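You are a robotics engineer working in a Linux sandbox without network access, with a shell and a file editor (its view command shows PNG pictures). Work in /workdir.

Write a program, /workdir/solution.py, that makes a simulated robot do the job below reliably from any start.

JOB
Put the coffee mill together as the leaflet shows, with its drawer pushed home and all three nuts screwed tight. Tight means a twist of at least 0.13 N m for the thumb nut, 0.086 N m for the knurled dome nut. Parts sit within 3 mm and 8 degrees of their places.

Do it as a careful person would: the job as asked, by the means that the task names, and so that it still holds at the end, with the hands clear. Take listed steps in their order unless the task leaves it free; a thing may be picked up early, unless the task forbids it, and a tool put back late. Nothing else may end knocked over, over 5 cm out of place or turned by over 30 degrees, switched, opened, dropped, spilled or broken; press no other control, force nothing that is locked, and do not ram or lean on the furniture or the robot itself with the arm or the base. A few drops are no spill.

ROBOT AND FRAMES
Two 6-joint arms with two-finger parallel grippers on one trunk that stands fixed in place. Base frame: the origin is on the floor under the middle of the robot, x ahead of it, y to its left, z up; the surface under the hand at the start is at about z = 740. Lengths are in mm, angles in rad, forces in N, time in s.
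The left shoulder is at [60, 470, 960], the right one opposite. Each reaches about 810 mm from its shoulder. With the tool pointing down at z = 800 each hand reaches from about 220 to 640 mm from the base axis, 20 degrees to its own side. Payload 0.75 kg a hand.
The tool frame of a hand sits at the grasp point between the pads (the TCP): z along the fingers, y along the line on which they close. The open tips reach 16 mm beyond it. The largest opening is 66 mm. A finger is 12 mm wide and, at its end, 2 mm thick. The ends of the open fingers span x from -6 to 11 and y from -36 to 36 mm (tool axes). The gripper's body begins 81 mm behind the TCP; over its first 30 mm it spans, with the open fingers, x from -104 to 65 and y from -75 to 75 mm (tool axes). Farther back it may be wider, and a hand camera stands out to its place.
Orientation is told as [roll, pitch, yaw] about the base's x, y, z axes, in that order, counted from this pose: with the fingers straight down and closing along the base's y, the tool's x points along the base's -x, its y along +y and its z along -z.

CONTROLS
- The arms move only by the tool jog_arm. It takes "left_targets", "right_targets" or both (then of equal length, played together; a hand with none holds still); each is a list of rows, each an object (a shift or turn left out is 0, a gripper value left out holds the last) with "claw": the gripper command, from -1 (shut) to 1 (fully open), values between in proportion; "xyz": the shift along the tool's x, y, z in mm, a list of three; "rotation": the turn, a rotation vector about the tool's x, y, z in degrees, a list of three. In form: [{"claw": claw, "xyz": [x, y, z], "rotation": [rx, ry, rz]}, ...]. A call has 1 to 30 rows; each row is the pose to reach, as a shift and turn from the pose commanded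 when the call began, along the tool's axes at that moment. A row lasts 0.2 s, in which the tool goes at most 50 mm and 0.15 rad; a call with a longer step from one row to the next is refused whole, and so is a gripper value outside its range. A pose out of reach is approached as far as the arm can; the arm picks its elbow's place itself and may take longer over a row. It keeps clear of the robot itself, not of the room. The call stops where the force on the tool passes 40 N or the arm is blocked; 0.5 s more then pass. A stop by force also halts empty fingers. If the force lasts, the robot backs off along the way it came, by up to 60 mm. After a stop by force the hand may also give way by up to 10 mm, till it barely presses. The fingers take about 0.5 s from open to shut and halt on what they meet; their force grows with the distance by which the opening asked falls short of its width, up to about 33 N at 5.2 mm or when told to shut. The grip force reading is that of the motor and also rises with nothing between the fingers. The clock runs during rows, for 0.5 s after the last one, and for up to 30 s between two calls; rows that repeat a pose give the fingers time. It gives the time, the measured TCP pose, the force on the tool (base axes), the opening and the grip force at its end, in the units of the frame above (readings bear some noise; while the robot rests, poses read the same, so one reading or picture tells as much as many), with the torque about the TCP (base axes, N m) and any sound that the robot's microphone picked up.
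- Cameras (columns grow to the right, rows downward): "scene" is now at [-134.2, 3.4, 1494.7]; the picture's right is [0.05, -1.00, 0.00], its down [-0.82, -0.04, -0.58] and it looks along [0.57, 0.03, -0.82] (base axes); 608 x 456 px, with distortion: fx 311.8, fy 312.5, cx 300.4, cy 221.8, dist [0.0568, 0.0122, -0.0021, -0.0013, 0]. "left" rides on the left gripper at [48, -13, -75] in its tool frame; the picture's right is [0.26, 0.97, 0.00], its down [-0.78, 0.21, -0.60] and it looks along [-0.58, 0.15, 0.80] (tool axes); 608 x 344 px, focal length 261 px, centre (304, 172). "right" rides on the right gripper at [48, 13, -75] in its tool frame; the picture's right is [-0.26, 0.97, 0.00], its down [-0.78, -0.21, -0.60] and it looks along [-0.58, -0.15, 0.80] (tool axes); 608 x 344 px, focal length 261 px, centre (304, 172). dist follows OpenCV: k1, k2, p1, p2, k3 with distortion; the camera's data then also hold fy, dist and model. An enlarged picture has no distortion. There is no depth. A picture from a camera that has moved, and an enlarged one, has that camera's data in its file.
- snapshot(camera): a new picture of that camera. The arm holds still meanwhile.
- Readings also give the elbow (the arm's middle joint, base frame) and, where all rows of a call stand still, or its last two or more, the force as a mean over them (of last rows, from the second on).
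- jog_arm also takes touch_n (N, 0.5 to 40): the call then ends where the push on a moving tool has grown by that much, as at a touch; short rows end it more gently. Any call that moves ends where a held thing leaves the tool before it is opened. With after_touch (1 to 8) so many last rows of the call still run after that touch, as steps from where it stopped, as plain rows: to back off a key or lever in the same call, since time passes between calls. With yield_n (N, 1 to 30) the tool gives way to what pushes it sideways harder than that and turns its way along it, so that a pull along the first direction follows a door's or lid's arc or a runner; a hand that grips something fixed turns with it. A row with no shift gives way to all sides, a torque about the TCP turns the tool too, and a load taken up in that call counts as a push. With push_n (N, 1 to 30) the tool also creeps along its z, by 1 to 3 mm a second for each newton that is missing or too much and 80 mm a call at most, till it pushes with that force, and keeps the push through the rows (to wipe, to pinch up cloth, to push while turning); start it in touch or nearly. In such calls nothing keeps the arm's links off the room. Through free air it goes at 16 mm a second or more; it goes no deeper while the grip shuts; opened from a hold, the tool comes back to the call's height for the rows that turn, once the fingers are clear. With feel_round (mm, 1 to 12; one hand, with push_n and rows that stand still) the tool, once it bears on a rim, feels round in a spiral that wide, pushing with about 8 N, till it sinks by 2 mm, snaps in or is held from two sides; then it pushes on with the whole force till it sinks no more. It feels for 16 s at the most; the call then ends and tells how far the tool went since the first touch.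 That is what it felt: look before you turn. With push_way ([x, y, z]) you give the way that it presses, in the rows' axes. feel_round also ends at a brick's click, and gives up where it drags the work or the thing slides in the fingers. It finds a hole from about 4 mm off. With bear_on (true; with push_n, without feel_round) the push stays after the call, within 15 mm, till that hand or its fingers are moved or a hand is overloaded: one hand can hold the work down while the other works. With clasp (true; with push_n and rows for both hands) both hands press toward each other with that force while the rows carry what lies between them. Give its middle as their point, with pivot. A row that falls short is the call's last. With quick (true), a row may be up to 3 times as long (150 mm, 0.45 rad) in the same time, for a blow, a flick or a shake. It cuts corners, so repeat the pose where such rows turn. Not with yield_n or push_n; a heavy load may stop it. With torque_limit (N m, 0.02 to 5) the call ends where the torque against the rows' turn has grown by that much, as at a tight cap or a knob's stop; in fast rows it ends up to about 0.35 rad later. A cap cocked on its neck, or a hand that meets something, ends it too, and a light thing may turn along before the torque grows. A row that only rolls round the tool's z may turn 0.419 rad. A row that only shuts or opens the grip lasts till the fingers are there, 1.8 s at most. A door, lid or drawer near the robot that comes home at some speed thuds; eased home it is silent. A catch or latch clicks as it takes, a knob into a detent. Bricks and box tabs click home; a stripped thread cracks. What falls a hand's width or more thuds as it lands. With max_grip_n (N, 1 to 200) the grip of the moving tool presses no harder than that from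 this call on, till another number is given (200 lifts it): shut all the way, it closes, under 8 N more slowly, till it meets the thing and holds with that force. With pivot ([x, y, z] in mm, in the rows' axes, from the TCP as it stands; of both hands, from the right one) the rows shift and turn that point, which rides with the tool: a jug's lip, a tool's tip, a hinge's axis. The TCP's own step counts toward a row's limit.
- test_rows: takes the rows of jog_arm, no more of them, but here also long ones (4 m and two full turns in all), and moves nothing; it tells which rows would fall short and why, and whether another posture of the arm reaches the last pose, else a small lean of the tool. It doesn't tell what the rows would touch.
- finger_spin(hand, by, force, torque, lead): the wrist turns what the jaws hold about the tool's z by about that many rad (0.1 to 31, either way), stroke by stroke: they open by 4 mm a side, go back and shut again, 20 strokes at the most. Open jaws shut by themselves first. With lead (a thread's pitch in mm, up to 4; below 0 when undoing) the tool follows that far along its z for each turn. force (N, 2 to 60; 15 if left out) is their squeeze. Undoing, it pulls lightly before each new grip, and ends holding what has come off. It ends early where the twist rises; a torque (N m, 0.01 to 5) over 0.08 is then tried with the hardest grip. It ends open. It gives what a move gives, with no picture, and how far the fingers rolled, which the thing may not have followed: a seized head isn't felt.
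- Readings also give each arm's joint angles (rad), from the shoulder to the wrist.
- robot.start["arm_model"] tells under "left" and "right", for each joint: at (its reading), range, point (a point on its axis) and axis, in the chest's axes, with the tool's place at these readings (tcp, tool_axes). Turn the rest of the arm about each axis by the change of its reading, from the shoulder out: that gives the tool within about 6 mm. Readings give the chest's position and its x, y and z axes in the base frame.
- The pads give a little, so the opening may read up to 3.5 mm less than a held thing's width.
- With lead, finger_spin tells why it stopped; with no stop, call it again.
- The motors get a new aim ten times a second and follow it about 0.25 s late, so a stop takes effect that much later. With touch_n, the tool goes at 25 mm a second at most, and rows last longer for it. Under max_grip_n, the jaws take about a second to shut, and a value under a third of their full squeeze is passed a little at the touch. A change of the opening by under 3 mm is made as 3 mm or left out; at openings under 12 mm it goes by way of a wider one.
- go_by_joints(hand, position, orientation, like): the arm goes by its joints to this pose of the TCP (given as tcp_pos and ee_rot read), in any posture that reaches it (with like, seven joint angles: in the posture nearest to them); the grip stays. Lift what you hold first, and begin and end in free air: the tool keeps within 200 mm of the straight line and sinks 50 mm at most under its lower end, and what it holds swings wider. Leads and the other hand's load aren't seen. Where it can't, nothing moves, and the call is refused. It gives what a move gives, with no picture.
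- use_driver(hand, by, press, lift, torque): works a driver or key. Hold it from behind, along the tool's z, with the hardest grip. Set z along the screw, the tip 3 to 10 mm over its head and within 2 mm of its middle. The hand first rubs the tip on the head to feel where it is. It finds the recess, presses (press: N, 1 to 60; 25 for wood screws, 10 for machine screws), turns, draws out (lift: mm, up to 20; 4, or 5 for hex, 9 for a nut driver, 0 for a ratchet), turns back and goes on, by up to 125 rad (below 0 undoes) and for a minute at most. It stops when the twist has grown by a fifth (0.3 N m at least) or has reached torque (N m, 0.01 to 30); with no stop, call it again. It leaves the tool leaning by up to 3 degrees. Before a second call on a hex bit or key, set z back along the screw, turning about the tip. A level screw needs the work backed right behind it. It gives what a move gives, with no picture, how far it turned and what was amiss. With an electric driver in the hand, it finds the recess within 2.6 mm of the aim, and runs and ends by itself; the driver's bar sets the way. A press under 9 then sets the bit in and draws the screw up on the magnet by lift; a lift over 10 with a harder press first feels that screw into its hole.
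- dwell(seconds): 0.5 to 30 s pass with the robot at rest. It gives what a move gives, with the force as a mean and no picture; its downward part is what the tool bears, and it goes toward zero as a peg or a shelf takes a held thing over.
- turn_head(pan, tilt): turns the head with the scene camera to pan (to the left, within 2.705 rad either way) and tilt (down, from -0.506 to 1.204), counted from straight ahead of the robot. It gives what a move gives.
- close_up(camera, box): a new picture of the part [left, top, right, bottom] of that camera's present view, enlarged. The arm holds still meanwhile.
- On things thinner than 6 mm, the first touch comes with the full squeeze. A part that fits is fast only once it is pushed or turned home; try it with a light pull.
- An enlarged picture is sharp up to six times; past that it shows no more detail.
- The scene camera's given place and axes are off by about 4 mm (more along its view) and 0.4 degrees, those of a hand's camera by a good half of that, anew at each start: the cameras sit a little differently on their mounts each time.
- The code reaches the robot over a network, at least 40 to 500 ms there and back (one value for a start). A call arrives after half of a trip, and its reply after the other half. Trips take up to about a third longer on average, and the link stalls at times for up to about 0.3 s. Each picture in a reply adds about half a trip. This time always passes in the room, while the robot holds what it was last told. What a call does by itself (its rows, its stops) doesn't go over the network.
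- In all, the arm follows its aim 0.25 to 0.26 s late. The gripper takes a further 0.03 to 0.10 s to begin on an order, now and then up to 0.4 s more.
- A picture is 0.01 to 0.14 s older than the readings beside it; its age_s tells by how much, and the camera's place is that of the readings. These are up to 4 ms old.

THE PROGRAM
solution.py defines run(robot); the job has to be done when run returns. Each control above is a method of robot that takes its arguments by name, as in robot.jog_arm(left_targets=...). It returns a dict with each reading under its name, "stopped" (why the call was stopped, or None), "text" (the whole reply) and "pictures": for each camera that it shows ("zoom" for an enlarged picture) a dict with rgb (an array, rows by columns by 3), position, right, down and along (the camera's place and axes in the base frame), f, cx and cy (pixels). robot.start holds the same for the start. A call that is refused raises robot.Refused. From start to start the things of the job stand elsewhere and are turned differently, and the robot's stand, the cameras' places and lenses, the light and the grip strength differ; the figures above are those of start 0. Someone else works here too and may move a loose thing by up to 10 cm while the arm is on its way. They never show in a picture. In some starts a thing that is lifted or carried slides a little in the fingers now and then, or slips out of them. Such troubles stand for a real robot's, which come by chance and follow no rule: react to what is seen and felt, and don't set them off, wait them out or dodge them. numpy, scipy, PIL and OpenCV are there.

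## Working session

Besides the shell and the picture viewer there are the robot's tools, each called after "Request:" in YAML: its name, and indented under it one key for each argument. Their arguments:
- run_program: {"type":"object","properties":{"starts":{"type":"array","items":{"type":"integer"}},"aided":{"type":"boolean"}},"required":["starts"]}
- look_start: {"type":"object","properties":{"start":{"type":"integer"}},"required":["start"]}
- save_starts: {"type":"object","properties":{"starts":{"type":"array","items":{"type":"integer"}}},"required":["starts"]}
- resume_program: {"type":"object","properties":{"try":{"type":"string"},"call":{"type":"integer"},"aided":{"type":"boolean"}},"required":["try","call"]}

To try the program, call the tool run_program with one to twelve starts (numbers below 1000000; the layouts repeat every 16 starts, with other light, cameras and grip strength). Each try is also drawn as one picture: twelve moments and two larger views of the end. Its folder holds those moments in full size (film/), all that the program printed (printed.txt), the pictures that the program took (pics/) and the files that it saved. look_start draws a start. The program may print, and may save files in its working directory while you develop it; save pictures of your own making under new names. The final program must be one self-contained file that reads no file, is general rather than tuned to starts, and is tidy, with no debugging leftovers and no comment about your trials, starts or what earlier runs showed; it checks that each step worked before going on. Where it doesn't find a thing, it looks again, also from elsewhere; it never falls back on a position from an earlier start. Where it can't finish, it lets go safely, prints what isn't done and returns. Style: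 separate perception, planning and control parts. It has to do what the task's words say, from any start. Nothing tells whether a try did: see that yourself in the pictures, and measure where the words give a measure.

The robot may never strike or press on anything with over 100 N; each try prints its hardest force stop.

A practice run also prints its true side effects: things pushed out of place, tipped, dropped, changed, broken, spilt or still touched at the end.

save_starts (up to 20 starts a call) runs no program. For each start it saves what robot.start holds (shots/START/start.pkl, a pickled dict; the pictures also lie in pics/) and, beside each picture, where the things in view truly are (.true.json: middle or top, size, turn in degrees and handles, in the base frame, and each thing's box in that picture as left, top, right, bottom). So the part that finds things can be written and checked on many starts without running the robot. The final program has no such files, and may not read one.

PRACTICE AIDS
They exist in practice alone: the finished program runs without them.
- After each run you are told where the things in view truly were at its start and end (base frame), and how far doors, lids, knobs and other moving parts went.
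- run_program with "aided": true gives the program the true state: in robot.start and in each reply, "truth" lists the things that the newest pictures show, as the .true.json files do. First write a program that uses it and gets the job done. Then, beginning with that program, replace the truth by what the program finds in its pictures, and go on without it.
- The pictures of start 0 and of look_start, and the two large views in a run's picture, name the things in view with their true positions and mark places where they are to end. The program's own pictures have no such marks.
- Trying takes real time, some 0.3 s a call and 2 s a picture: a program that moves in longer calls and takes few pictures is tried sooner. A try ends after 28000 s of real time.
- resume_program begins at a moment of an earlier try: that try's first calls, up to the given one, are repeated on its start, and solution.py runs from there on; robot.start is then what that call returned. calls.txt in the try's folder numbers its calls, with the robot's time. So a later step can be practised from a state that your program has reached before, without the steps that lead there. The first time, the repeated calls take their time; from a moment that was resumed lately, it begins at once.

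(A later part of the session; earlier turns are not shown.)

View /workdir/pics/m.png

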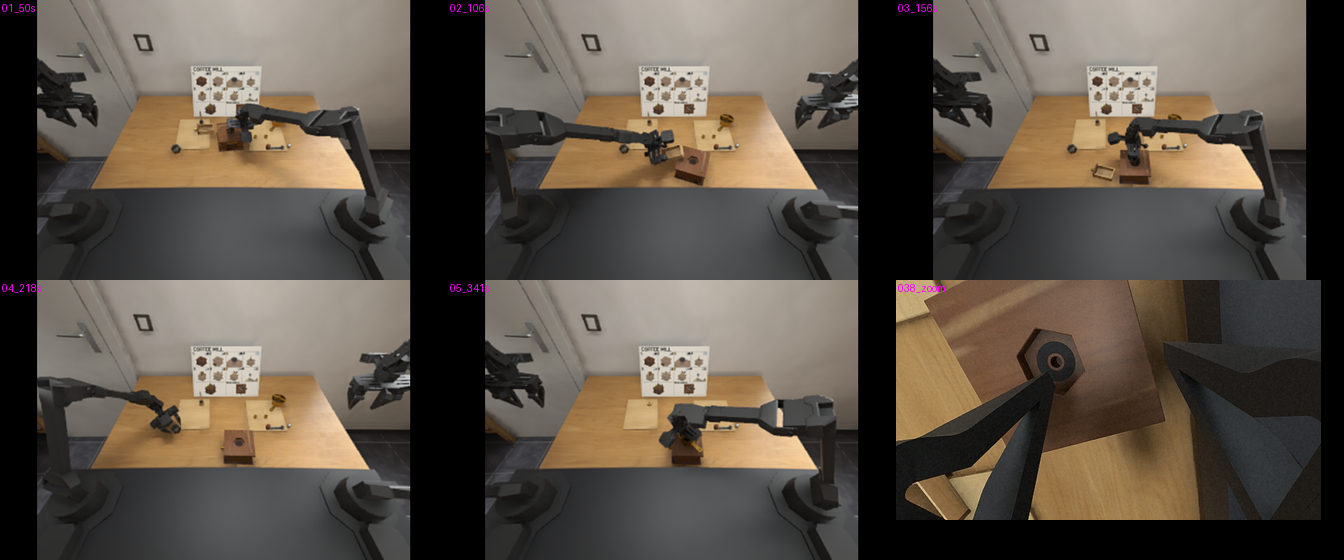

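```bash
cd /workdir && grep -l "box is not where" runs/0[3-5]*/printed.txt | while read f; do echo "$f: $(grep 'box is not where' $f | sort | uniq -c | tr '\n' ' ')"; done; grep -A1 "Could not put on the dome nut: the box\|Could not put on the hopper: the box" runs/0[34]*/log.txt | grep TROUBLE | cut -c1-130
```

```text
runs/035_start7/printed.txt:       1 Could not put on the hopper: the box is not where it was. 
runs/036_start17/printed.txt:       4 Could not put on the dome nut: the box is not where it was. 
runs/043_start43/printed.txt:       2 Could not bring the box within reach: the box is not where it was. 
runs/045_start43/printed.txt:       1     raise Trouble("the box is not where it was")       1 <run_path>.Trouble: the box is not where it was 
runs/048_start58/printed.txt:       1 Could not put in the drawer: the box is not where it was. 
runs/048_start66/printed.txt:       2 Could not put on the hopper: the box is not where it was. 
runs/050_start66/printed.txt:       2 Could not put on the hopper: the box is not where it was. 
runs/053_start74/printed.txt:       1 Could not put in the drawer: the box is not where it was. 
runs/053_start75/printed.txt:       1 Could not bring the box within reach: the box is not where it was. 
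runs/054_start75/printed.txt:       1 Could not bring the box within reach: the box is not where it was. 
runs/054_start76/printed.txt:       1 Could not put in the spindle: the box is not where it was. 
runs/035_start7/log.txt-  TROUBLE call 170 box [295, -73, 791] y180.0 t0; drawer [295, -44, 769] y180.0 t0; burr [296, -73, 827] y
runs/036_start17/log.txt-  TROUBLE call 386 box [297, -83, 791] y175.0 t0; drawer [299, -54, 769] y175.0 t0; burr [297, -83, 827] 
runs/036_start17/log.txt-  TROUBLE call 396 box [297, -83, 791] y175.0 t0; drawer [299, -54, 769] y175.0 t0; burr [297, -83, 827] 
runs/036_start17/log.txt-  TROUBLE call 406 box [297, -83, 791] y175.0 t0; drawer [299, -54, 769] y175.0 t0; burr [297, -83, 827] 
runs/036_start17/log.txt-  TROUBLE call 416 box [297, -83, 791] y175.0 t0; drawer [299, -54, 769] y175.0 t0; burr [297, -83, 827] 
```

```bash
cd /workdir && ls && wc -l src/*
```

```text
__pycache__
build.py
dev
mont.py
pics
runs
shots
solution.py
solution_048.py
solution_053.py
src
src_035
src_037
src_038
src_047
src_053
start0
   208 src/a_geometry.py
   112 src/b_shapes.py
   241 src/c_fit.py
    52 src/d_cameras.py
   330 src/d_survey.py
    53 src/e_kin.py
   425 src/f_plan.py
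   260 src/g_hand.py
   444 src/h_job.py
   217 src/i_steps.py
    50 src/j_run.py
  2392 total
```

```bash
cd /workdir && cat src/i_steps.py
```

```text
# =============================================================================
# Control: the steps of the job.
# =============================================================================


def get_bearings(job):
    """Measures the cameras' and joints' errors, and finds the parts and the front of the box."""
    bench = job.bench
    for hand in job.hands.values():
        hand.find_mount()
    job.look_round()
    surveyed, places, views = bench.box.pose, [], []
    for hand in job.hands.values():
        bench.box.pose = level(surveyed)
        hand.travel_to(plan_viewpoint({hand.name: hand.arm}, apply(bench.box.pose, Z * 50), 190.0, bench.room())[1], bench.room())
        view = job.sight_box(hand, 45.0, doubt([12.0, 12.0, 0.3], [0.05, 0.05, 0.7]))
        places.append(bench.box.pose)
        views.append((view, bench.box.pose))
        job.park(hand)
    bench.box.pose = surveyed
    bench.aim_head(between(*places, 0.5))
    bench.box.pose = level(between(*places, 0.5))
    bench.survey()
    views.append((bench.plan, bench.box.pose))
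    if sum(opening_shows(view, box) - opening_shows(view, box @ turn(Z, 180)) for view, box in views) < 0:
        bench.box.pose = bench.box.pose @ turn(Z, 180)


def empty_hands(job):
    for hand in job.hands.values():
        if hand.load:
            put_down(job, hand, list_rests(hand.load.kind, job.bench.room()))


def move_box(job, within=12.0):
    """Slides the empty box to where both hands reach it, with its opening to the left."""
    bench = job.bench
    for leeway in np.linspace(within, 30.0, 6):
        box = level(bench.box.pose)
        way = plan_box_way(box, Room(bench.bodies(bench.box) + bench.boards))
        miss = gap(box, way[-1])
        if length(miss[:2]) < leeway and abs(np.degrees(miss[5])) < leeway / 2:
            return
        empty_hands(job)
        name, grip, stroke = plan_box_stroke(job.arms, way, bench.room(bench.box))
        if name is None:
            raise Trouble("no hand can take the box")
        hand = job.hands[name]
        job.make_way(hand)
        hand.travel_to(backed(box @ grip.pose, STAND_OFF), bench.room(), opening=grip.opening)
        job.sight_box(hand, 20.0)
        hand.line(backed(bench.box.pose @ grip.pose, 20.0))
        job.sight_box(hand, 6.0)
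        hand.settle(backed(bench.box.pose @ grip.pose, 18.0), 1.0)
        hand.line(bench.box.pose @ grip.pose, 6.0)
        hand.settle(bench.box.pose @ grip.pose, 1.5)
        hand.grip(0.0)
        held = inverse(level(bench.box.pose)) @ hand.pose
        path = [hand.joints_for(pose @ held) for pose in stroke[1:]]
        for part in np.array_split(path, 1 + len(path) // 20):
            if hand.play(part)["stopped"]:
                break
        bench.box.pose = level(hand.pose @ inverse(held))
        hand.grip(grip.opening)
        hand.line(backed(hand.pose, 45.0))
        job.sight_box(hand, 15.0)
    raise Trouble("the box does not come to its place")


def fit_drawer(job, step):
    """Slides the drawer half way in. One that has slipped out on that way is looked for anew."""
    bench, place = job.bench, step.places[0]
    bench.fitted.clear()
    move_box(job, 30.0)
    hand, _ = take(job, "drawer", [bench.box.pose @ step.short_of(place, 46.0)])
    insertion = Insertion(job, hand, step, place)
    insertion.come(shift(Z * 6.0))
    insertion.carry_out(insertion.slide_in)
    print("  drawer", g6(place, inverse(bench.box.pose) @ hand.carried), hand.reading("wrist_force"))  #dev
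    insertion.let_go()


def push_drawer(job, step):
    """Pushes the drawer with a fingertip on either side of its knob, until it is seen to be home."""
    bench, hand, place = job.bench, job.hands["left"], step.places[0]
    drawer = bench.part("drawer")

    def before(pose, distance, height=0.0):
        return raised(bench.box.pose @ step.short_of(pose, distance) @ DRAWER_PUSH.pose, height)

    job.make_way(hand)
    hand.travel_to(before(drawer.pose, 45.0, 15.0), bench.room(), opening=FULL_OPENING)
    job.sight_box(hand, 15.0, without=drawer, screens=[(DRAWER, bench.box.pose @ drawer.pose)])
    for enough, beyond in ((1.0, 3.5), (1.5, 5.5), (2.0, 7.5), (2.5, None)):
        fit = job.sight_fitted(hand, drawer, doubt([0.5, 3, 0.5], 0.5), hitches=step.hitches(place))
        print("  CHECK drawer", g6(place, fit.pose), round(fit.score, 2))  #dev
        if fit.score < 0.3:
            raise Trouble("the drawer is not in sight")
        short = step.miss(place, fit.pose)[1]
        drawer.pose = place if short < enough else step.short_of(place, short)
        if short < enough:
            return
        if beyond:
            hand.line(before(drawer.pose, 20.0), opening=DRAWER_PUSH.opening)
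            hand.settle(before(drawer.pose, 16.0), 1.5)
            hand.line(before(place, 8.0), 6.0)
            hand.line(before(place, -beyond), 2.0)
            hand.line(before(place, 45.0, 15.0), opening=FULL_OPENING)
            drawer.pose = place
    raise Trouble("the drawer does not go home")


def lower_part(job, step):
    """Takes a part and lowers it into its place, and gives the hand that did it."""
    bench, places = job.bench, plan_places(step, job.bench)
    hand, number = take(job, step.name, [bench.box.pose @ place for place in places])
    insertion = Insertion(job, hand, step, places[number])
    insertion.come()
    insertion.carry_out(insertion.go_home)
    insertion.let_go()
    return hand


def fit_part(job, step):
    """Sees to it that a part sits in its place. One that the hand does not see there is looked at from another side.
    One that is seen to hang on its way there is taken out again."""
    bench = job.bench
    for _ in range(4):
        just_put = len(bench.fitted) == STEPS.index(step)
        if just_put:
            hand, margin, least = lower_part(job, step), None, 0.25
        else:
            hand, margin, least = job.look_at(apply(bench.box.pose, bench.fitted[-1].middle)), 50.0, 0.4
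            job.sight_box(hand, 20.0, without=bench.fitted[-1])
        part = bench.fitted[-1]
        fit = job.sight_fitted(hand, part, doubt([2.0, 2.0, 1.5], 2.0), margin, step.hitches(part.pose))
        print("  CHECK", step.name, g6(part.pose, fit.pose), round(fit.score, 2))  #dev
        place = turn(Z, yaw_of(fit.pose @ inverse(part.pose))) @ part.pose if step.name == "crank" else part.pose
        beside, short = step.miss(place, fit.pose)
        if fit.score >= least and beside < 4.0 and short < 6.5 and np.degrees(length(gap(place, fit.pose)[3:])) < 8.0:
            part.pose = place
            return
        if just_put and fit.score < 0.4:
            continue
        bench.fitted.remove(part)
        if fit.score < least:
            raise Trouble(f"the {step.name} is not seen in its place")
        bench.loose.append(Thing(part.kind, bench.box.pose @ fit.pose))
    raise Trouble(f"the {step.name} does not stay in its place")


def turn_over(job, step):
    """Takes a thumb nut off its stud and puts it back on its other end."""
    bench, nut = job.bench, job.bench.fitted.pop()
    bench.loose.append(plan_turn_over(job.arms, nut.kind, bench.box.pose @ nut.pose, bench.room()))
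    job.failures = 0
    fit_part(job, step)


def screw_thumb_nut(job, step):
    """Both ends of a thumb nut look alike, so one that does not take the thread is tried the other way up."""
    if job.failures:
        fit_part(job, step)
    for turned in range(3):
        if turned:
            turn_over(job, step)
        screwing = Screwing(job, job.bench.part(step.name), step.thread)
        job.make_way(screwing.hand)
        screwing.come()
        try:
            if screwing.screw_down():
                return
        finally:
            screwing.leave()
    raise Trouble("the thumb nut does not take the thread")


def screw_dome_nut(job, step):
    """The spindle turns freely, so the left hand stands in the crank's way meanwhile."""
    bench, left = job.bench, job.hands["left"]
    if job.failures:
        fit_part(job, step)
    left.travel_to(raised(backed(plan_block(bench.box.pose), 80.0), 30.0), bench.room(), opening=FULL_OPENING)
    job.sight_box(left, 30.0)
    left.line(backed(plan_block(bench.box.pose), 50.0))
    job.sight_box(left, 8.0)
    left.grip(0.0)
    left.line(plan_block(bench.box.pose), 8.0)
    left.settle(plan_block(bench.box.pose), 2.5)
    screwing = Screwing(job, bench.part(step.name), step.thread)
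    try:
        screwing.come()
        bench.part("crank").pose = upright(0.0, 0.0, CRANK_Z, BLOCK_HEADING + 14.0 - yaw_of(bench.box.pose))
        if not screwing.screw_down():
            raise Trouble("the dome nut only spins")
    finally:
        screwing.leave()
        left.line(backed(shift(left.pose[:3, 1] * -8.0) @ left.pose, 70.0))
        job.park(left)


def point_crank(job, step):
    """Turns the crank to the side that the leaflet shows."""
    crank, screwing = job.bench.part("crank"), Screwing(job, job.bench.part(step.name), step.thread)
    angle = -job.sight_crank()
    screwing.come()
    try:
        for _ in range(6):
            crank.pose = turn(Z, screwing.turn_spindle(angle)) @ crank.pose
            angle = -job.sight_crank()
            if abs(angle) < 2.0:
                return
    finally:
        screwing.leave()
    if abs(angle) > 6.0:
        raise Trouble("the crank does not stay where it is turned")
```

```bash
cd /workdir && cat src/h_job.py
```

```text
# =============================================================================
# Control: both hands at the bench.
# =============================================================================

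BOX_DOUBT = doubt([8.0, 8.0, 0.3], [0.05, 0.05, 3.0])


class Job:
    """The hands with what is known of the bench, and the sightings that tie them together."""

    def __init__(self, robot):
        self.link = Link(robot)
        self.hands = {name: Hand(self.link, name) for name in ("left", "right")}
        self.arms = {name: hand.arm for name, hand in self.hands.items()}
        self.bench, self.failures = Bench(self.link), 0

    def holder(self, name):
        """The hand that holds a part of a kind, if one does."""
        return next((hand for hand in self.hands.values() if hand.load and hand.load.kind.name == name), None)

    def park(self, hand):
        goal = shift(300.0, 470.0 * np.sign(hand.arm.shoulder[1]), 1080.0) @ TOOL_DOWN
        if length(gap(hand.pose, goal)[:3]) > 30:
            hand.travel_to(goal, self.bench.room(), opening=None if hand.load else FULL_OPENING)

    def make_way(self, hand):
        for other in self.hands.values():
            if other is not hand:
                self.park(other)

    def park_both(self):
        self.make_way(None)

    def look_round(self):
        self.park_both()
        self.bench.photograph()
        self.bench.survey([hand.load for hand in self.hands.values() if hand.load])

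    def sight_box(self, hand, reach, spread=BOX_DOUBT, view=None, screens=(), without=None):
        """Measures where the box is, and with that how the hand stands."""
        box = self.bench.box
        view = view or hand.look()
        shape = [(BOX, HERE), *(part.body for part in self.bench.fitted if part is not without)]
        fit = hand.locate(view, shape, level(box.pose), spread, reach, screens)
        if fit.score < 0.35:
            raise Trouble("the box is not where it was")
        box.pose = fit.pose
        return view

    def sight_part(self, hand, thing, reach, spread):
        view = hand.look(apply(thing.pose, thing.kind.mesh.corners), reach + 4.0)
        fit = hand.locate(view, thing.kind.shape, thing.pose, spread, reach, self.bench.bodies(thing), thing.kind.least)
        if fit.score < thing.kind.least:
            raise Trouble(f"the {thing.kind.name} is not where it was")
        thing.pose = thing.kind.unrolled(fit.pose)

    def look_at(self, spot, screens=()):
        """Brings a hand's camera over a spot, and gives that hand."""
        name, pose = plan_viewpoint(self.arms, spot, 210.0, self.bench.room(), screens)
        self.make_way(self.hands[name])
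        self.hands[name].travel_to(pose, self.bench.room(), opening=FULL_OPENING)
        return self.hands[name]

    def sight_loose(self, hand, kind, pose, eye):
        """Looks closely at a part that seems, from an eye, to lie at a pose. Gives how well it fits, and the part."""
        guesses = list_guesses(kind, pose, eye)
        view = hand.look([apply(guess, kind.mesh.corners) for guess in guesses], 18.0)
        fit = fit_guesses(view, kind, guesses, self.bench.bodies())
        thing = Thing(kind, kind.unrolled(fit.pose))
        self.bench.set_down(thing, view.eye)
        print("  CLOSE", round(fit.score, 2), fit.count, np.round(apply(fit.pose, kind.mesh.middle)), np.round(thing.middle), round(tilt_of(fit.pose)))  #dev
        return fit.score, thing

    def search(self, kind):
        """Looks for a loose part with the hands' cameras, from one place after another, until it is clearly seen.
        A find that the head's camera has made too counts for more."""
        bench, guess = self.bench, self.bench.nearest(kind.name)
        bench.loose = [thing for thing in bench.loose if thing is not guess]
        finds, clear = [(kind.least + 0.05, None)], kind.least + 0.17
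        if guess:
            score, thing = self.sight_loose(self.look_at(guess.middle, bench.bodies()), kind, guess.pose, bench.head[:3, 3])
            finds.append((score + 0.12 * (score > kind.least), thing))
        for spot in plan_search(bench, guess):
            if max(score for score, _ in finds) > clear:
                break
            hand = self.look_at(spot, bench.bodies())
            view = hand.look(spot + rectangle(SCAN, SCAN, 0.0))
            fit = bench.scan(view, kind, spot)
            print("  SCAN", hand.name, np.round(spot), round(fit.score, 2), np.round(apply(fit.pose, kind.mesh.middle)), round(tilt_of(fit.pose)))  #dev
            if fit.score > 0.2:
                finds.append(self.sight_loose(hand, kind, fit.pose, view.eye))
        _, thing = max(finds, key=lambda find: find[0])
        if thing is None:
            raise Trouble(f"no {kind.name} is in sight")
        bench.loose.append(thing)

    def sight_work(self, hand, reach=4.0, margin=None):
        """Measures, in one picture, how the part sits in the hand and where the box is."""
        view = hand.look() if margin is None else hand.look(apply(hand.carried, hand.load.kind.mesh.corners), margin)
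        if hand.locate_load(view, self.bench.bodies() if reach < 10 else ()).score < min(hand.load.kind.least, 0.25):
            raise Trouble(f"the {hand.load.kind.name} does not sit right in the fingers")
        self.sight_box(hand, reach, view=view, screens=[(hand.load.kind.mesh, hand.carried)])

    def sight_crank(self):
        """Finds with the head's camera which way the crank points, in degrees from the box's x."""
        bench, crank = self.bench, self.bench.part("crank")
        view = bench.camera.close_up(bench.head, apply(bench.box.pose, [*circle(95.0, CRANK_Z + 36), *circle(100.0, 0.0)]))
        rest = [(BOX, HERE), *(part.body for part in bench.fitted if part is not crank)]
        box = fit_near([view], rest, bench.box.pose, doubt([3, 3, 3], 0.3), 8.0).pose
        guesses = [box @ upright(0.0, 0.0, CRANK_Z, yaw_of(crank.pose) + angle) for angle in range(-40, 41, 4)]
        fit = fit_best(view, crank.kind.shape, guesses, doubt(1.0, [1.0, 1.0, 3.0]), 2.5, [(mesh, box @ pose) for mesh, pose in rest])
        if fit.score < 0.25:
            raise Trouble("the crank is not in sight")
        crank.pose = upright(0.0, 0.0, CRANK_Z, yaw_of(inverse(box) @ fit.pose))
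        print("  crank at %.1f (base %.1f) %.2f" % (yaw_of(crank.pose), yaw_of(fit.pose), fit.score))  #dev
        return yaw_of(crank.pose)

    def sight_fitted(self, hand, part, spread, margin=None, hitches=()):
        """Fits a part where it should sit in the mill, else in some poses in which it may have stuck. All are in the box's frame."""
        bench, mesh = self.bench, part.kind.mesh
        view = hand.look() if margin is None else hand.look(apply(bench.box.pose @ part.pose, mesh.corners), margin)
        self.sight_box(hand, 6.0, view=view, screens=[(mesh, bench.box.pose @ part.pose)], without=part)
        box = bench.box.pose
        others = [(BOX, box), *((other.kind.mesh, box @ other.pose) for other in bench.fitted if other is not part)]
        fit = fit_near([view], part.kind.shape, box @ part.pose, spread, 5.0, others, (0.0,))
        if fit.score < 0.5 and hitches:
            other = fit_best(view, part.kind.shape, [box @ pose for pose in hitches], spread, 4.0, others)
            fit = other if other.score > fit.score + 0.08 else fit
        fit.pose = inverse(box) @ fit.pose
        return fit


def pick(job, hand, thing, grip):
    """Takes a loose part and lifts it clear."""
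    bench, kind = job.bench, thing.kind
    job.make_way(hand)
    hand.travel_to(backed(thing.pose @ grip.pose, STAND_OFF), bench.room(), opening=FULL_OPENING)
    job.sight_part(hand, thing, 20.0, thing.stance.doubt([5, 5, 2], 4.0, 6.0))
    hand.line(backed(thing.pose @ grip.pose, 24.0))
    job.sight_part(hand, thing, 4.0, thing.stance.doubt(1.5, 2.0, 3.0))
    tool = thing.pose @ grip.pose
    hand.settle(backed(tool, 24.0), (grip.opening - grip.width) / 5, way=tool[:3, 2], tries=3)
    hand.line(backed(tool, 12.0), 6.0, opening=grip.opening)
    hand.line(tool, 5.0)
    hand.settle(tool, 0.7)
    held = inverse(hand.pose) @ thing.pose
    opening = hand.grip(0.0)
    print("  opening", opening, g6(tool, hand.pose), hand.reading("grip_force"))  #dev
    if not grip.holds(opening):
        hand.release(grip.opening)
        raise Trouble(f"the {kind.name} is not between the fingers")
    hand.load, hand.hold = Thing(kind, shift(0.0, -apply(held, grip.point)[1], 0.0) @ held), grip
    bench.loose.remove(thing)
    hand.line(raised(hand.pose, max(25.0, 10.0 + bench.room().depth_of(thing.body))), 6.0)
    hand.locate_load(hand.look(apply(hand.carried, kind.mesh.corners), 12.0))
    print("  held", g6(inverse(grip.pose), hand.load.pose), hand.opening)  #dev


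def put_down(job, hand, rests, onward=0.0):
    """Puts what a hand holds on the table, in the best of some poses. What could roll is eased before the fingers open."""
    bench, kind = job.bench, hand.load.kind
    cost, number = plan_place(hand.arm, hand.load.pose, rests, bench.room(), hand.opening + 14.0, np.minimum(onward, 100.0))
    print("PUT", kind.name, np.round(rests[number][:3, 3]), round(yaw_of(rests[number])), round(tilt_of(rests[number])), cost)  #dev
    if cost == np.inf:
        raise Trouble(f"there is no room to put the {kind.name} down")
    job.make_way(hand)
    hand.carry_to(raised(rests[number], 15.0), bench.room())
    hand.line(hand.tool_for(raised(rests[number], 6.0)), 6.0)
    hand.line(hand.tool_for(raised(rests[number], -4.0)), 2.0)
    if 50 < tilt_of(rests[number]) < 130:
        hand.line(raised(hand.pose, 0.7))
    print("  put", g6(rests[number], hand.carried), hand.reading("wrist_force"))  #dev
    bench.loose.append(Thing(kind, shift(gap(rests[number], hand.carried)[:3] * [1, 1, 0]) @ rests[number]))
    hand.release(hand.opening + 14.0)


def take(job, name, goals):
    """The hand that holds a part of a kind, and the number of the goal that it can bring it to.
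    Where no grip suits both ends of the way, or a hold has failed twice, the part is put down in between and taken anew."""
    bench, arms, kind = job.bench, job.arms, KINDS[name]
    if not job.holder(name) and (job.failures or not bench.nearest(name)):
        job.search(kind)
    if job.holder(name) and job.failures == 2:
        put_down(job, job.holder(name), *plan_rests(arms, kind, goals, bench.room()))
    for bearable in (14.0, 20.0, 30.0, 60.0):
        hand = job.holder(name)
        if hand is None:
            thing = bench.nearest(name)
            room = bench.room(thing)
            choice = plan_pick(arms, thing, GRIPS[name], goals, room)
            if choice[0] > bearable:
                rests, onward = plan_rests(arms, kind, goals, room)
                grips = GRIPS[name] + SPARE_GRIPS.get(name, [])
                choice = min(choice, plan_pick(arms, thing, grips, rests, room, onward), key=lambda one: one[0])
                if choice[0] > 40.0:
                    narrow = [grip.narrowed() for grip in grips]
                    choice = min(choice, plan_pick(arms, thing, narrow, rests, room, onward), key=lambda one: one[0])
            if choice[1] is None:
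                raise Trouble(f"no hand can take the {name}")
            hand = job.hands[choice[1]]
            print("PICK", name, hand.name, round(tilt_of(thing.pose @ choice[2].pose @ TOOL_DOWN)), round(choice[0], 1))  #dev
            pick(job, hand, thing, choice[2])
        cost, number = plan_place(hand.arm, hand.load.pose, goals, bench.room(), hand.opening)
        if cost < bearable and hand.hold in GRIPS[name]:
            return hand, number
        put_down(job, hand, *plan_rests(arms, kind, goals, bench.room()))
    raise Trouble(f"the {name} cannot be brought to its place")


DITHERS = [ORIGIN, ORIGIN, *circle(1.2, 0, 3), *circle(2.2, 0, 5)]
HEX_DITHERS = (0, 20, -20, 10, -10, 30, 0, 20, -20, 30)
DRAWER_DITHERS = ((0.0, 0.0), (0.0, 0.0), (0.0, 1.5), (1.2, 0.5), (-1.2, 0.5), (0.0, -1.2))
BLOCKED_N = 6.5


class Insertion:
    """A part in a hand on its way into its place."""

    def __init__(self, job, hand, step, place):
        self.job, self.hand, self.step, self.place, self.load = job, hand, step, place, hand.load

    def aim(self, distance, off=HERE):
        """The tool's pose that holds the part so far short of its place."""
        return self.hand.tool_for(self.job.bench.box.pose @ self.step.short_of(self.place @ off, distance))

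    def standing(self, off=HERE):
        """How far the part is beside its way, and how far short of its place."""
        return self.step.miss(self.place @ off, inverse(self.job.bench.box.pose) @ self.hand.carried)

    def come(self, off=HERE):
        """Brings the part before its way in. The hopper would hide the box there, so that is first sighted from aside."""
        job, hand, start = self.job, self.hand, self.aim(self.step.above, off)
        job.make_way(hand)
        if self.step.name == "hopper":
            across = unit(start[:3, 1] * [1, 1, 0]) * 80.0
            aside = min(shift(across) @ start, shift(-across) @ start, key=lambda pose: strain(hand.arm, pose))
            hand.travel_to(aside, job.bench.room())
            job.sight_work(hand, 15.0)
            hand.line(self.aim(self.step.above, off))
            job.sight_work(hand, 6.0)
        else:
            hand.carry_to(start @ hand.load.pose, job.bench.room())
            job.sight_work(hand, 15.0)

    def feed(self, distance, off=HERE):
        """Moves the part a little, and tells how it then stands."""
        hand = self.hand
        hand.nudge(self.aim(distance, off), apply(hand.load.pose, self.step.point), self.job.bench.box.pose[:3, :3] @ self.step.way)
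        print("  feed %.1f" % distance, np.round(self.standing(off), 1), hand.reading("wrist_force"))  #dev
        return self.standing(off)

    def line_up(self, gate, off):
        """Brings the part straight before a gate."""
        if not gate + 4.0 < self.standing()[1] < gate + 14.0:
            self.hand.line(self.aim(gate + 10.0, off), 6.0)
        self.feed(min(self.standing()[1], gate + 8.0), off)
        self.job.sight_work(self.hand, margin=22.0)
        beside, short = self.standing(off)
        for _ in range(8):
            if beside < 0.8 and short < gate + 4.0:
                break
            beside, short = self.feed(max(short - 2.5, gate + 2.5) if short > gate + 2.5 else max(short, gate + 0.7), off)

    def enter(self, gate):
        """Passes a gate. Where the part bears on the rim, it is lifted and tried a little aside."""
        on_hex = self.step.name == "crank" and gate == self.step.gates[-1]
        for dither, angle in zip(DITHERS, HEX_DITHERS):
            off = turn(Z, angle) if on_hex else shift(dither)
            self.line_up(gate, off)
            (beside, short), pushes, rim = self.standing(off), 0, -np.inf
            for _ in range(9):
                beside, short = self.feed(short if pushes or (beside > 1.4 and short > gate - 1) else short - 2.5, off)
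                if short < gate - 2.5:
                    self.place = self.place @ off if on_hex else self.place
                    return
                if self.hand.reading("wrist_force")[2] > BLOCKED_N:
                    pushes, rim = pushes + 1, short
                elif short < rim - 1.2:
                    pushes, rim = 0, -np.inf
                if pushes == 2 or (pushes and beside < 0.6):
                    break
            print("  BLOCKED", self.step.name, gate)  #dev
        raise Trouble(f"the {self.step.name} does not go in")

    def go_home(self):
        """Passes the gates and lowers the part until it bears."""
        for _ in range(3):
            for gate in self.step.gates:
                if self.standing()[1] > gate - 2.5:
                    self.enter(gate)
            self.hand.line(self.aim(-1.0), 4.0)
            for _ in range(3):
                if self.standing()[1] < 1.5 or self.hand.reading("wrist_force")[2] > BLOCKED_N:
                    break
                self.feed(-1.0)
            self.job.sight_work(self.hand, margin=22.0)
            print("  seen", np.round(self.standing(), 1), self.hand.reading("wrist_force"))  #dev
            if self.standing()[1] < 2.8:
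                return
        raise Trouble(f"the {self.step.name} does not go home")

    def slide_in(self):
        """Brings the drawer into its opening and half way home. Where it meets the wall, it is tried a little aside."""
        for aside, up in DRAWER_DITHERS:
            for distance, height in ((105.0, 5.0), (100.0, 4.0), (96.5, 2.5), (93.5, 1.0), (91.5, 0.3), (88.5, 0.3), (84.5, 0.3)):
                self.feed(distance, shift(aside, 0.0, height + up))
                if distance == 100.0:
                    self.job.sight_work(self.hand)
            self.hand.line(self.aim(79.0, shift(Z * 0.5)), 3.0)
            self.job.sight_work(self.hand, 9.0)
            if self.standing()[1] < 84.0:
                self.hand.line(self.aim(48.0, shift(Z)), 5.0)
                self.job.sight_work(self.hand, 9.0)
                return
            print("  BLOCKED drawer", self.standing())  #dev
            self.hand.line(self.aim(102.0, shift(Z * 2.0)), 5.0)
        raise Trouble("the drawer does not go in")

    def carry_out(self, action):
        """Does an action with the part, and takes the hand clear if that goes wrong. A part that slips out may fall into its place."""
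        try:
            action()
        except Trouble:
            if self.hand.load:
                self.hand.line(self.aim(self.step.above), 6.0)
            else:
                self.let_go()
            raise

    def let_go(self):
        """Opens the hand and draws it back. From now on the part counts as fitted."""
        hand, kind = self.hand, self.load.kind
        held = inverse(self.job.bench.box.pose) @ hand.pose @ self.load.pose
        place = self.place @ turn(Z, yaw_of(inverse(self.place) @ held) if kind.name in ("spindle", "crank") else 0.0)
        if kind.name == "drawer":
            place = self.step.short_of(place, self.step.miss(place, held)[1])
        self.job.bench.fitted.append(Thing(kind, place @ CRANK_DROOP if kind.name == "crank" else place))
        hand.release(hand.hold.width + 14.0)


class Screwing:
    """A hand that turns a nut down its thread, stroke by stroke."""

    def __init__(self, job, nut, thread):
        self.job, self.nut, self.thread = job, nut, thread
        self.seat = np.r_[nut.pose[:2, 3], thread.seat]
        name, self.stance = plan_strokes({name: job.arms[name] for name in thread.hands}, job.bench.box.pose, self.seat, thread)
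        self.hand, self.width, self.idle = job.hands[name], GRIPS[nut.kind.name][0].width, []

    def tool(self, angle):
        return self.job.bench.box.pose @ self.stance @ turn(Z, angle, PIVOT)

    def come(self):
        """Brings the open fingers round the nut."""
        job, hand = self.job, self.hand
        hand.travel_to(backed(self.tool(0.0), 50.0), job.bench.room(), opening=FULL_OPENING)
        job.sight_box(hand, 15.0)
        hand.line(backed(self.tool(0.0), 20.0))
        job.sight_box(hand, 5.0)
        hand.line(backed(self.tool(0.0), 12.0), 6.0, opening=self.width + 16.0)
        hand.line(self.tool(0.0), 5.0)
        hand.settle(self.tool(0.0), 0.9, PIVOT)
        hand.grip(self.width + 7.0)

    def height(self):
        """Looks how far the nut stands over its seat, and sets the hand round it anew."""
        hand = self.hand
        hand.roll(self.tool(0.0), PIVOT, quick=True)
        hand.grip(self.width + 16.0)
        fit = self.job.sight_fitted(hand, self.nut, doubt([0.5, 0.5, 3.0], 0.7), 30.0)
        if fit.score < 0.25:
            raise Trouble(f"the {self.nut.kind.name} is not on its thread")
        self.nut.pose = shift(*self.seat[:2], fit.pose[2, 3])
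        print("  off", g6(self.tool(0.0), hand.pose))  #dev
        hand.settle(self.tool(0.0), 1.5, PIVOT)
        hand.grip(self.width + 7.0)
        print("  height %.1f" % (fit.pose[2, 3] - self.seat[2]), np.round(self.idle[-6:], 2))  #dev
        return fit.pose[2, 3] - self.seat[2]

    def take_hold(self, angle):
        for _ in range(3):
            self.hand.roll(self.tool(angle), PIVOT, quick=True)
            if length(self.hand.miss(self.tool(angle), PIVOT)[:3]) > 3.0:
                print("  crept", g6(self.tool(angle), self.hand.pose))  #dev
                self.hand.settle(self.tool(angle), 1.8, PIVOT, tries=3)
            if -4.0 < self.hand.grip(0.0) - self.width < 2.0:
                return
            print("  MISSED", self.hand.opening, g6(self.tool(angle), self.hand.pose))  #dev
            self.hand.grip(self.width + 7.0)
            self.height()
        raise Trouble(f"the {self.nut.kind.name} is not between the fingers")

    def stroke(self):
        """Turns the nut on by a quarter, and tells whether it went freely."""
        self.take_hold(-STROKE)
        free = self.hand.roll(self.tool(STROKE), PIVOT, torque_limit=0.1)["stopped"] is None
        self.idle += [self.hand.twist] if free else []
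        self.hand.grip(self.width + 7.0)
        return free

    def tighten(self):
        """Turns the nut on in small steps up to the wanted twist, and gives the twist that it bore."""
        friction, twists, borne = np.median(self.idle or [0.1]), [], 0.0
        self.take_hold(-26.0)
        for angle in np.arange(-20.0, 31.0, 5.0):
            self.hand.roll(self.tool(angle), PIVOT)
            twists.append(self.hand.twist - friction)
            borne = max(borne, sum(twists[-3:]) / 3)
            if borne >= self.thread.wanted or self.hand.opening < self.width - 4.0:
                break
        print("  twists", np.round(twists, 2), round(friction, 3), self.hand.opening)  #dev
        self.hand.grip(self.width + 7.0)
        return borne

    def screw_down(self):
        """Runs the nut down, and tightens it when it bears on its seat. Gives False if it only spins there."""
        spins = 0
        for _ in range(12):
            free = all(self.stroke() for _ in range(7))
            low = self.height() < 3.0
            spins += low and free
            if spins == 4:
                return False
            if low and not free:
                twists = [self.tighten()]
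                while len(twists) < 4 and 0.05 < twists[-1] < self.thread.wanted:
                    twists.append(self.tighten())
                if max(twists) >= self.thread.least + 0.04:
                    return True
        raise Trouble(f"the {self.nut.kind.name} does not come tight")

    def turn_spindle(self, angle):
        """Turns the tight nut, and with it the spindle and the crank, by up to a stroke to the left."""
        half = np.clip(angle / 2, -STROKE, STROKE)
        self.take_hold(half)
        self.hand.roll(self.tool(-half), PIVOT, rows_each=2)
        self.hand.grip(self.width + 7.0)
        return 2 * half

    def leave(self):
        self.hand.roll(self.tool(0.0), PIVOT, quick=True)
        self.hand.grip(self.width + 16.0)
        self.hand.line(backed(self.hand.pose, 50.0))
```

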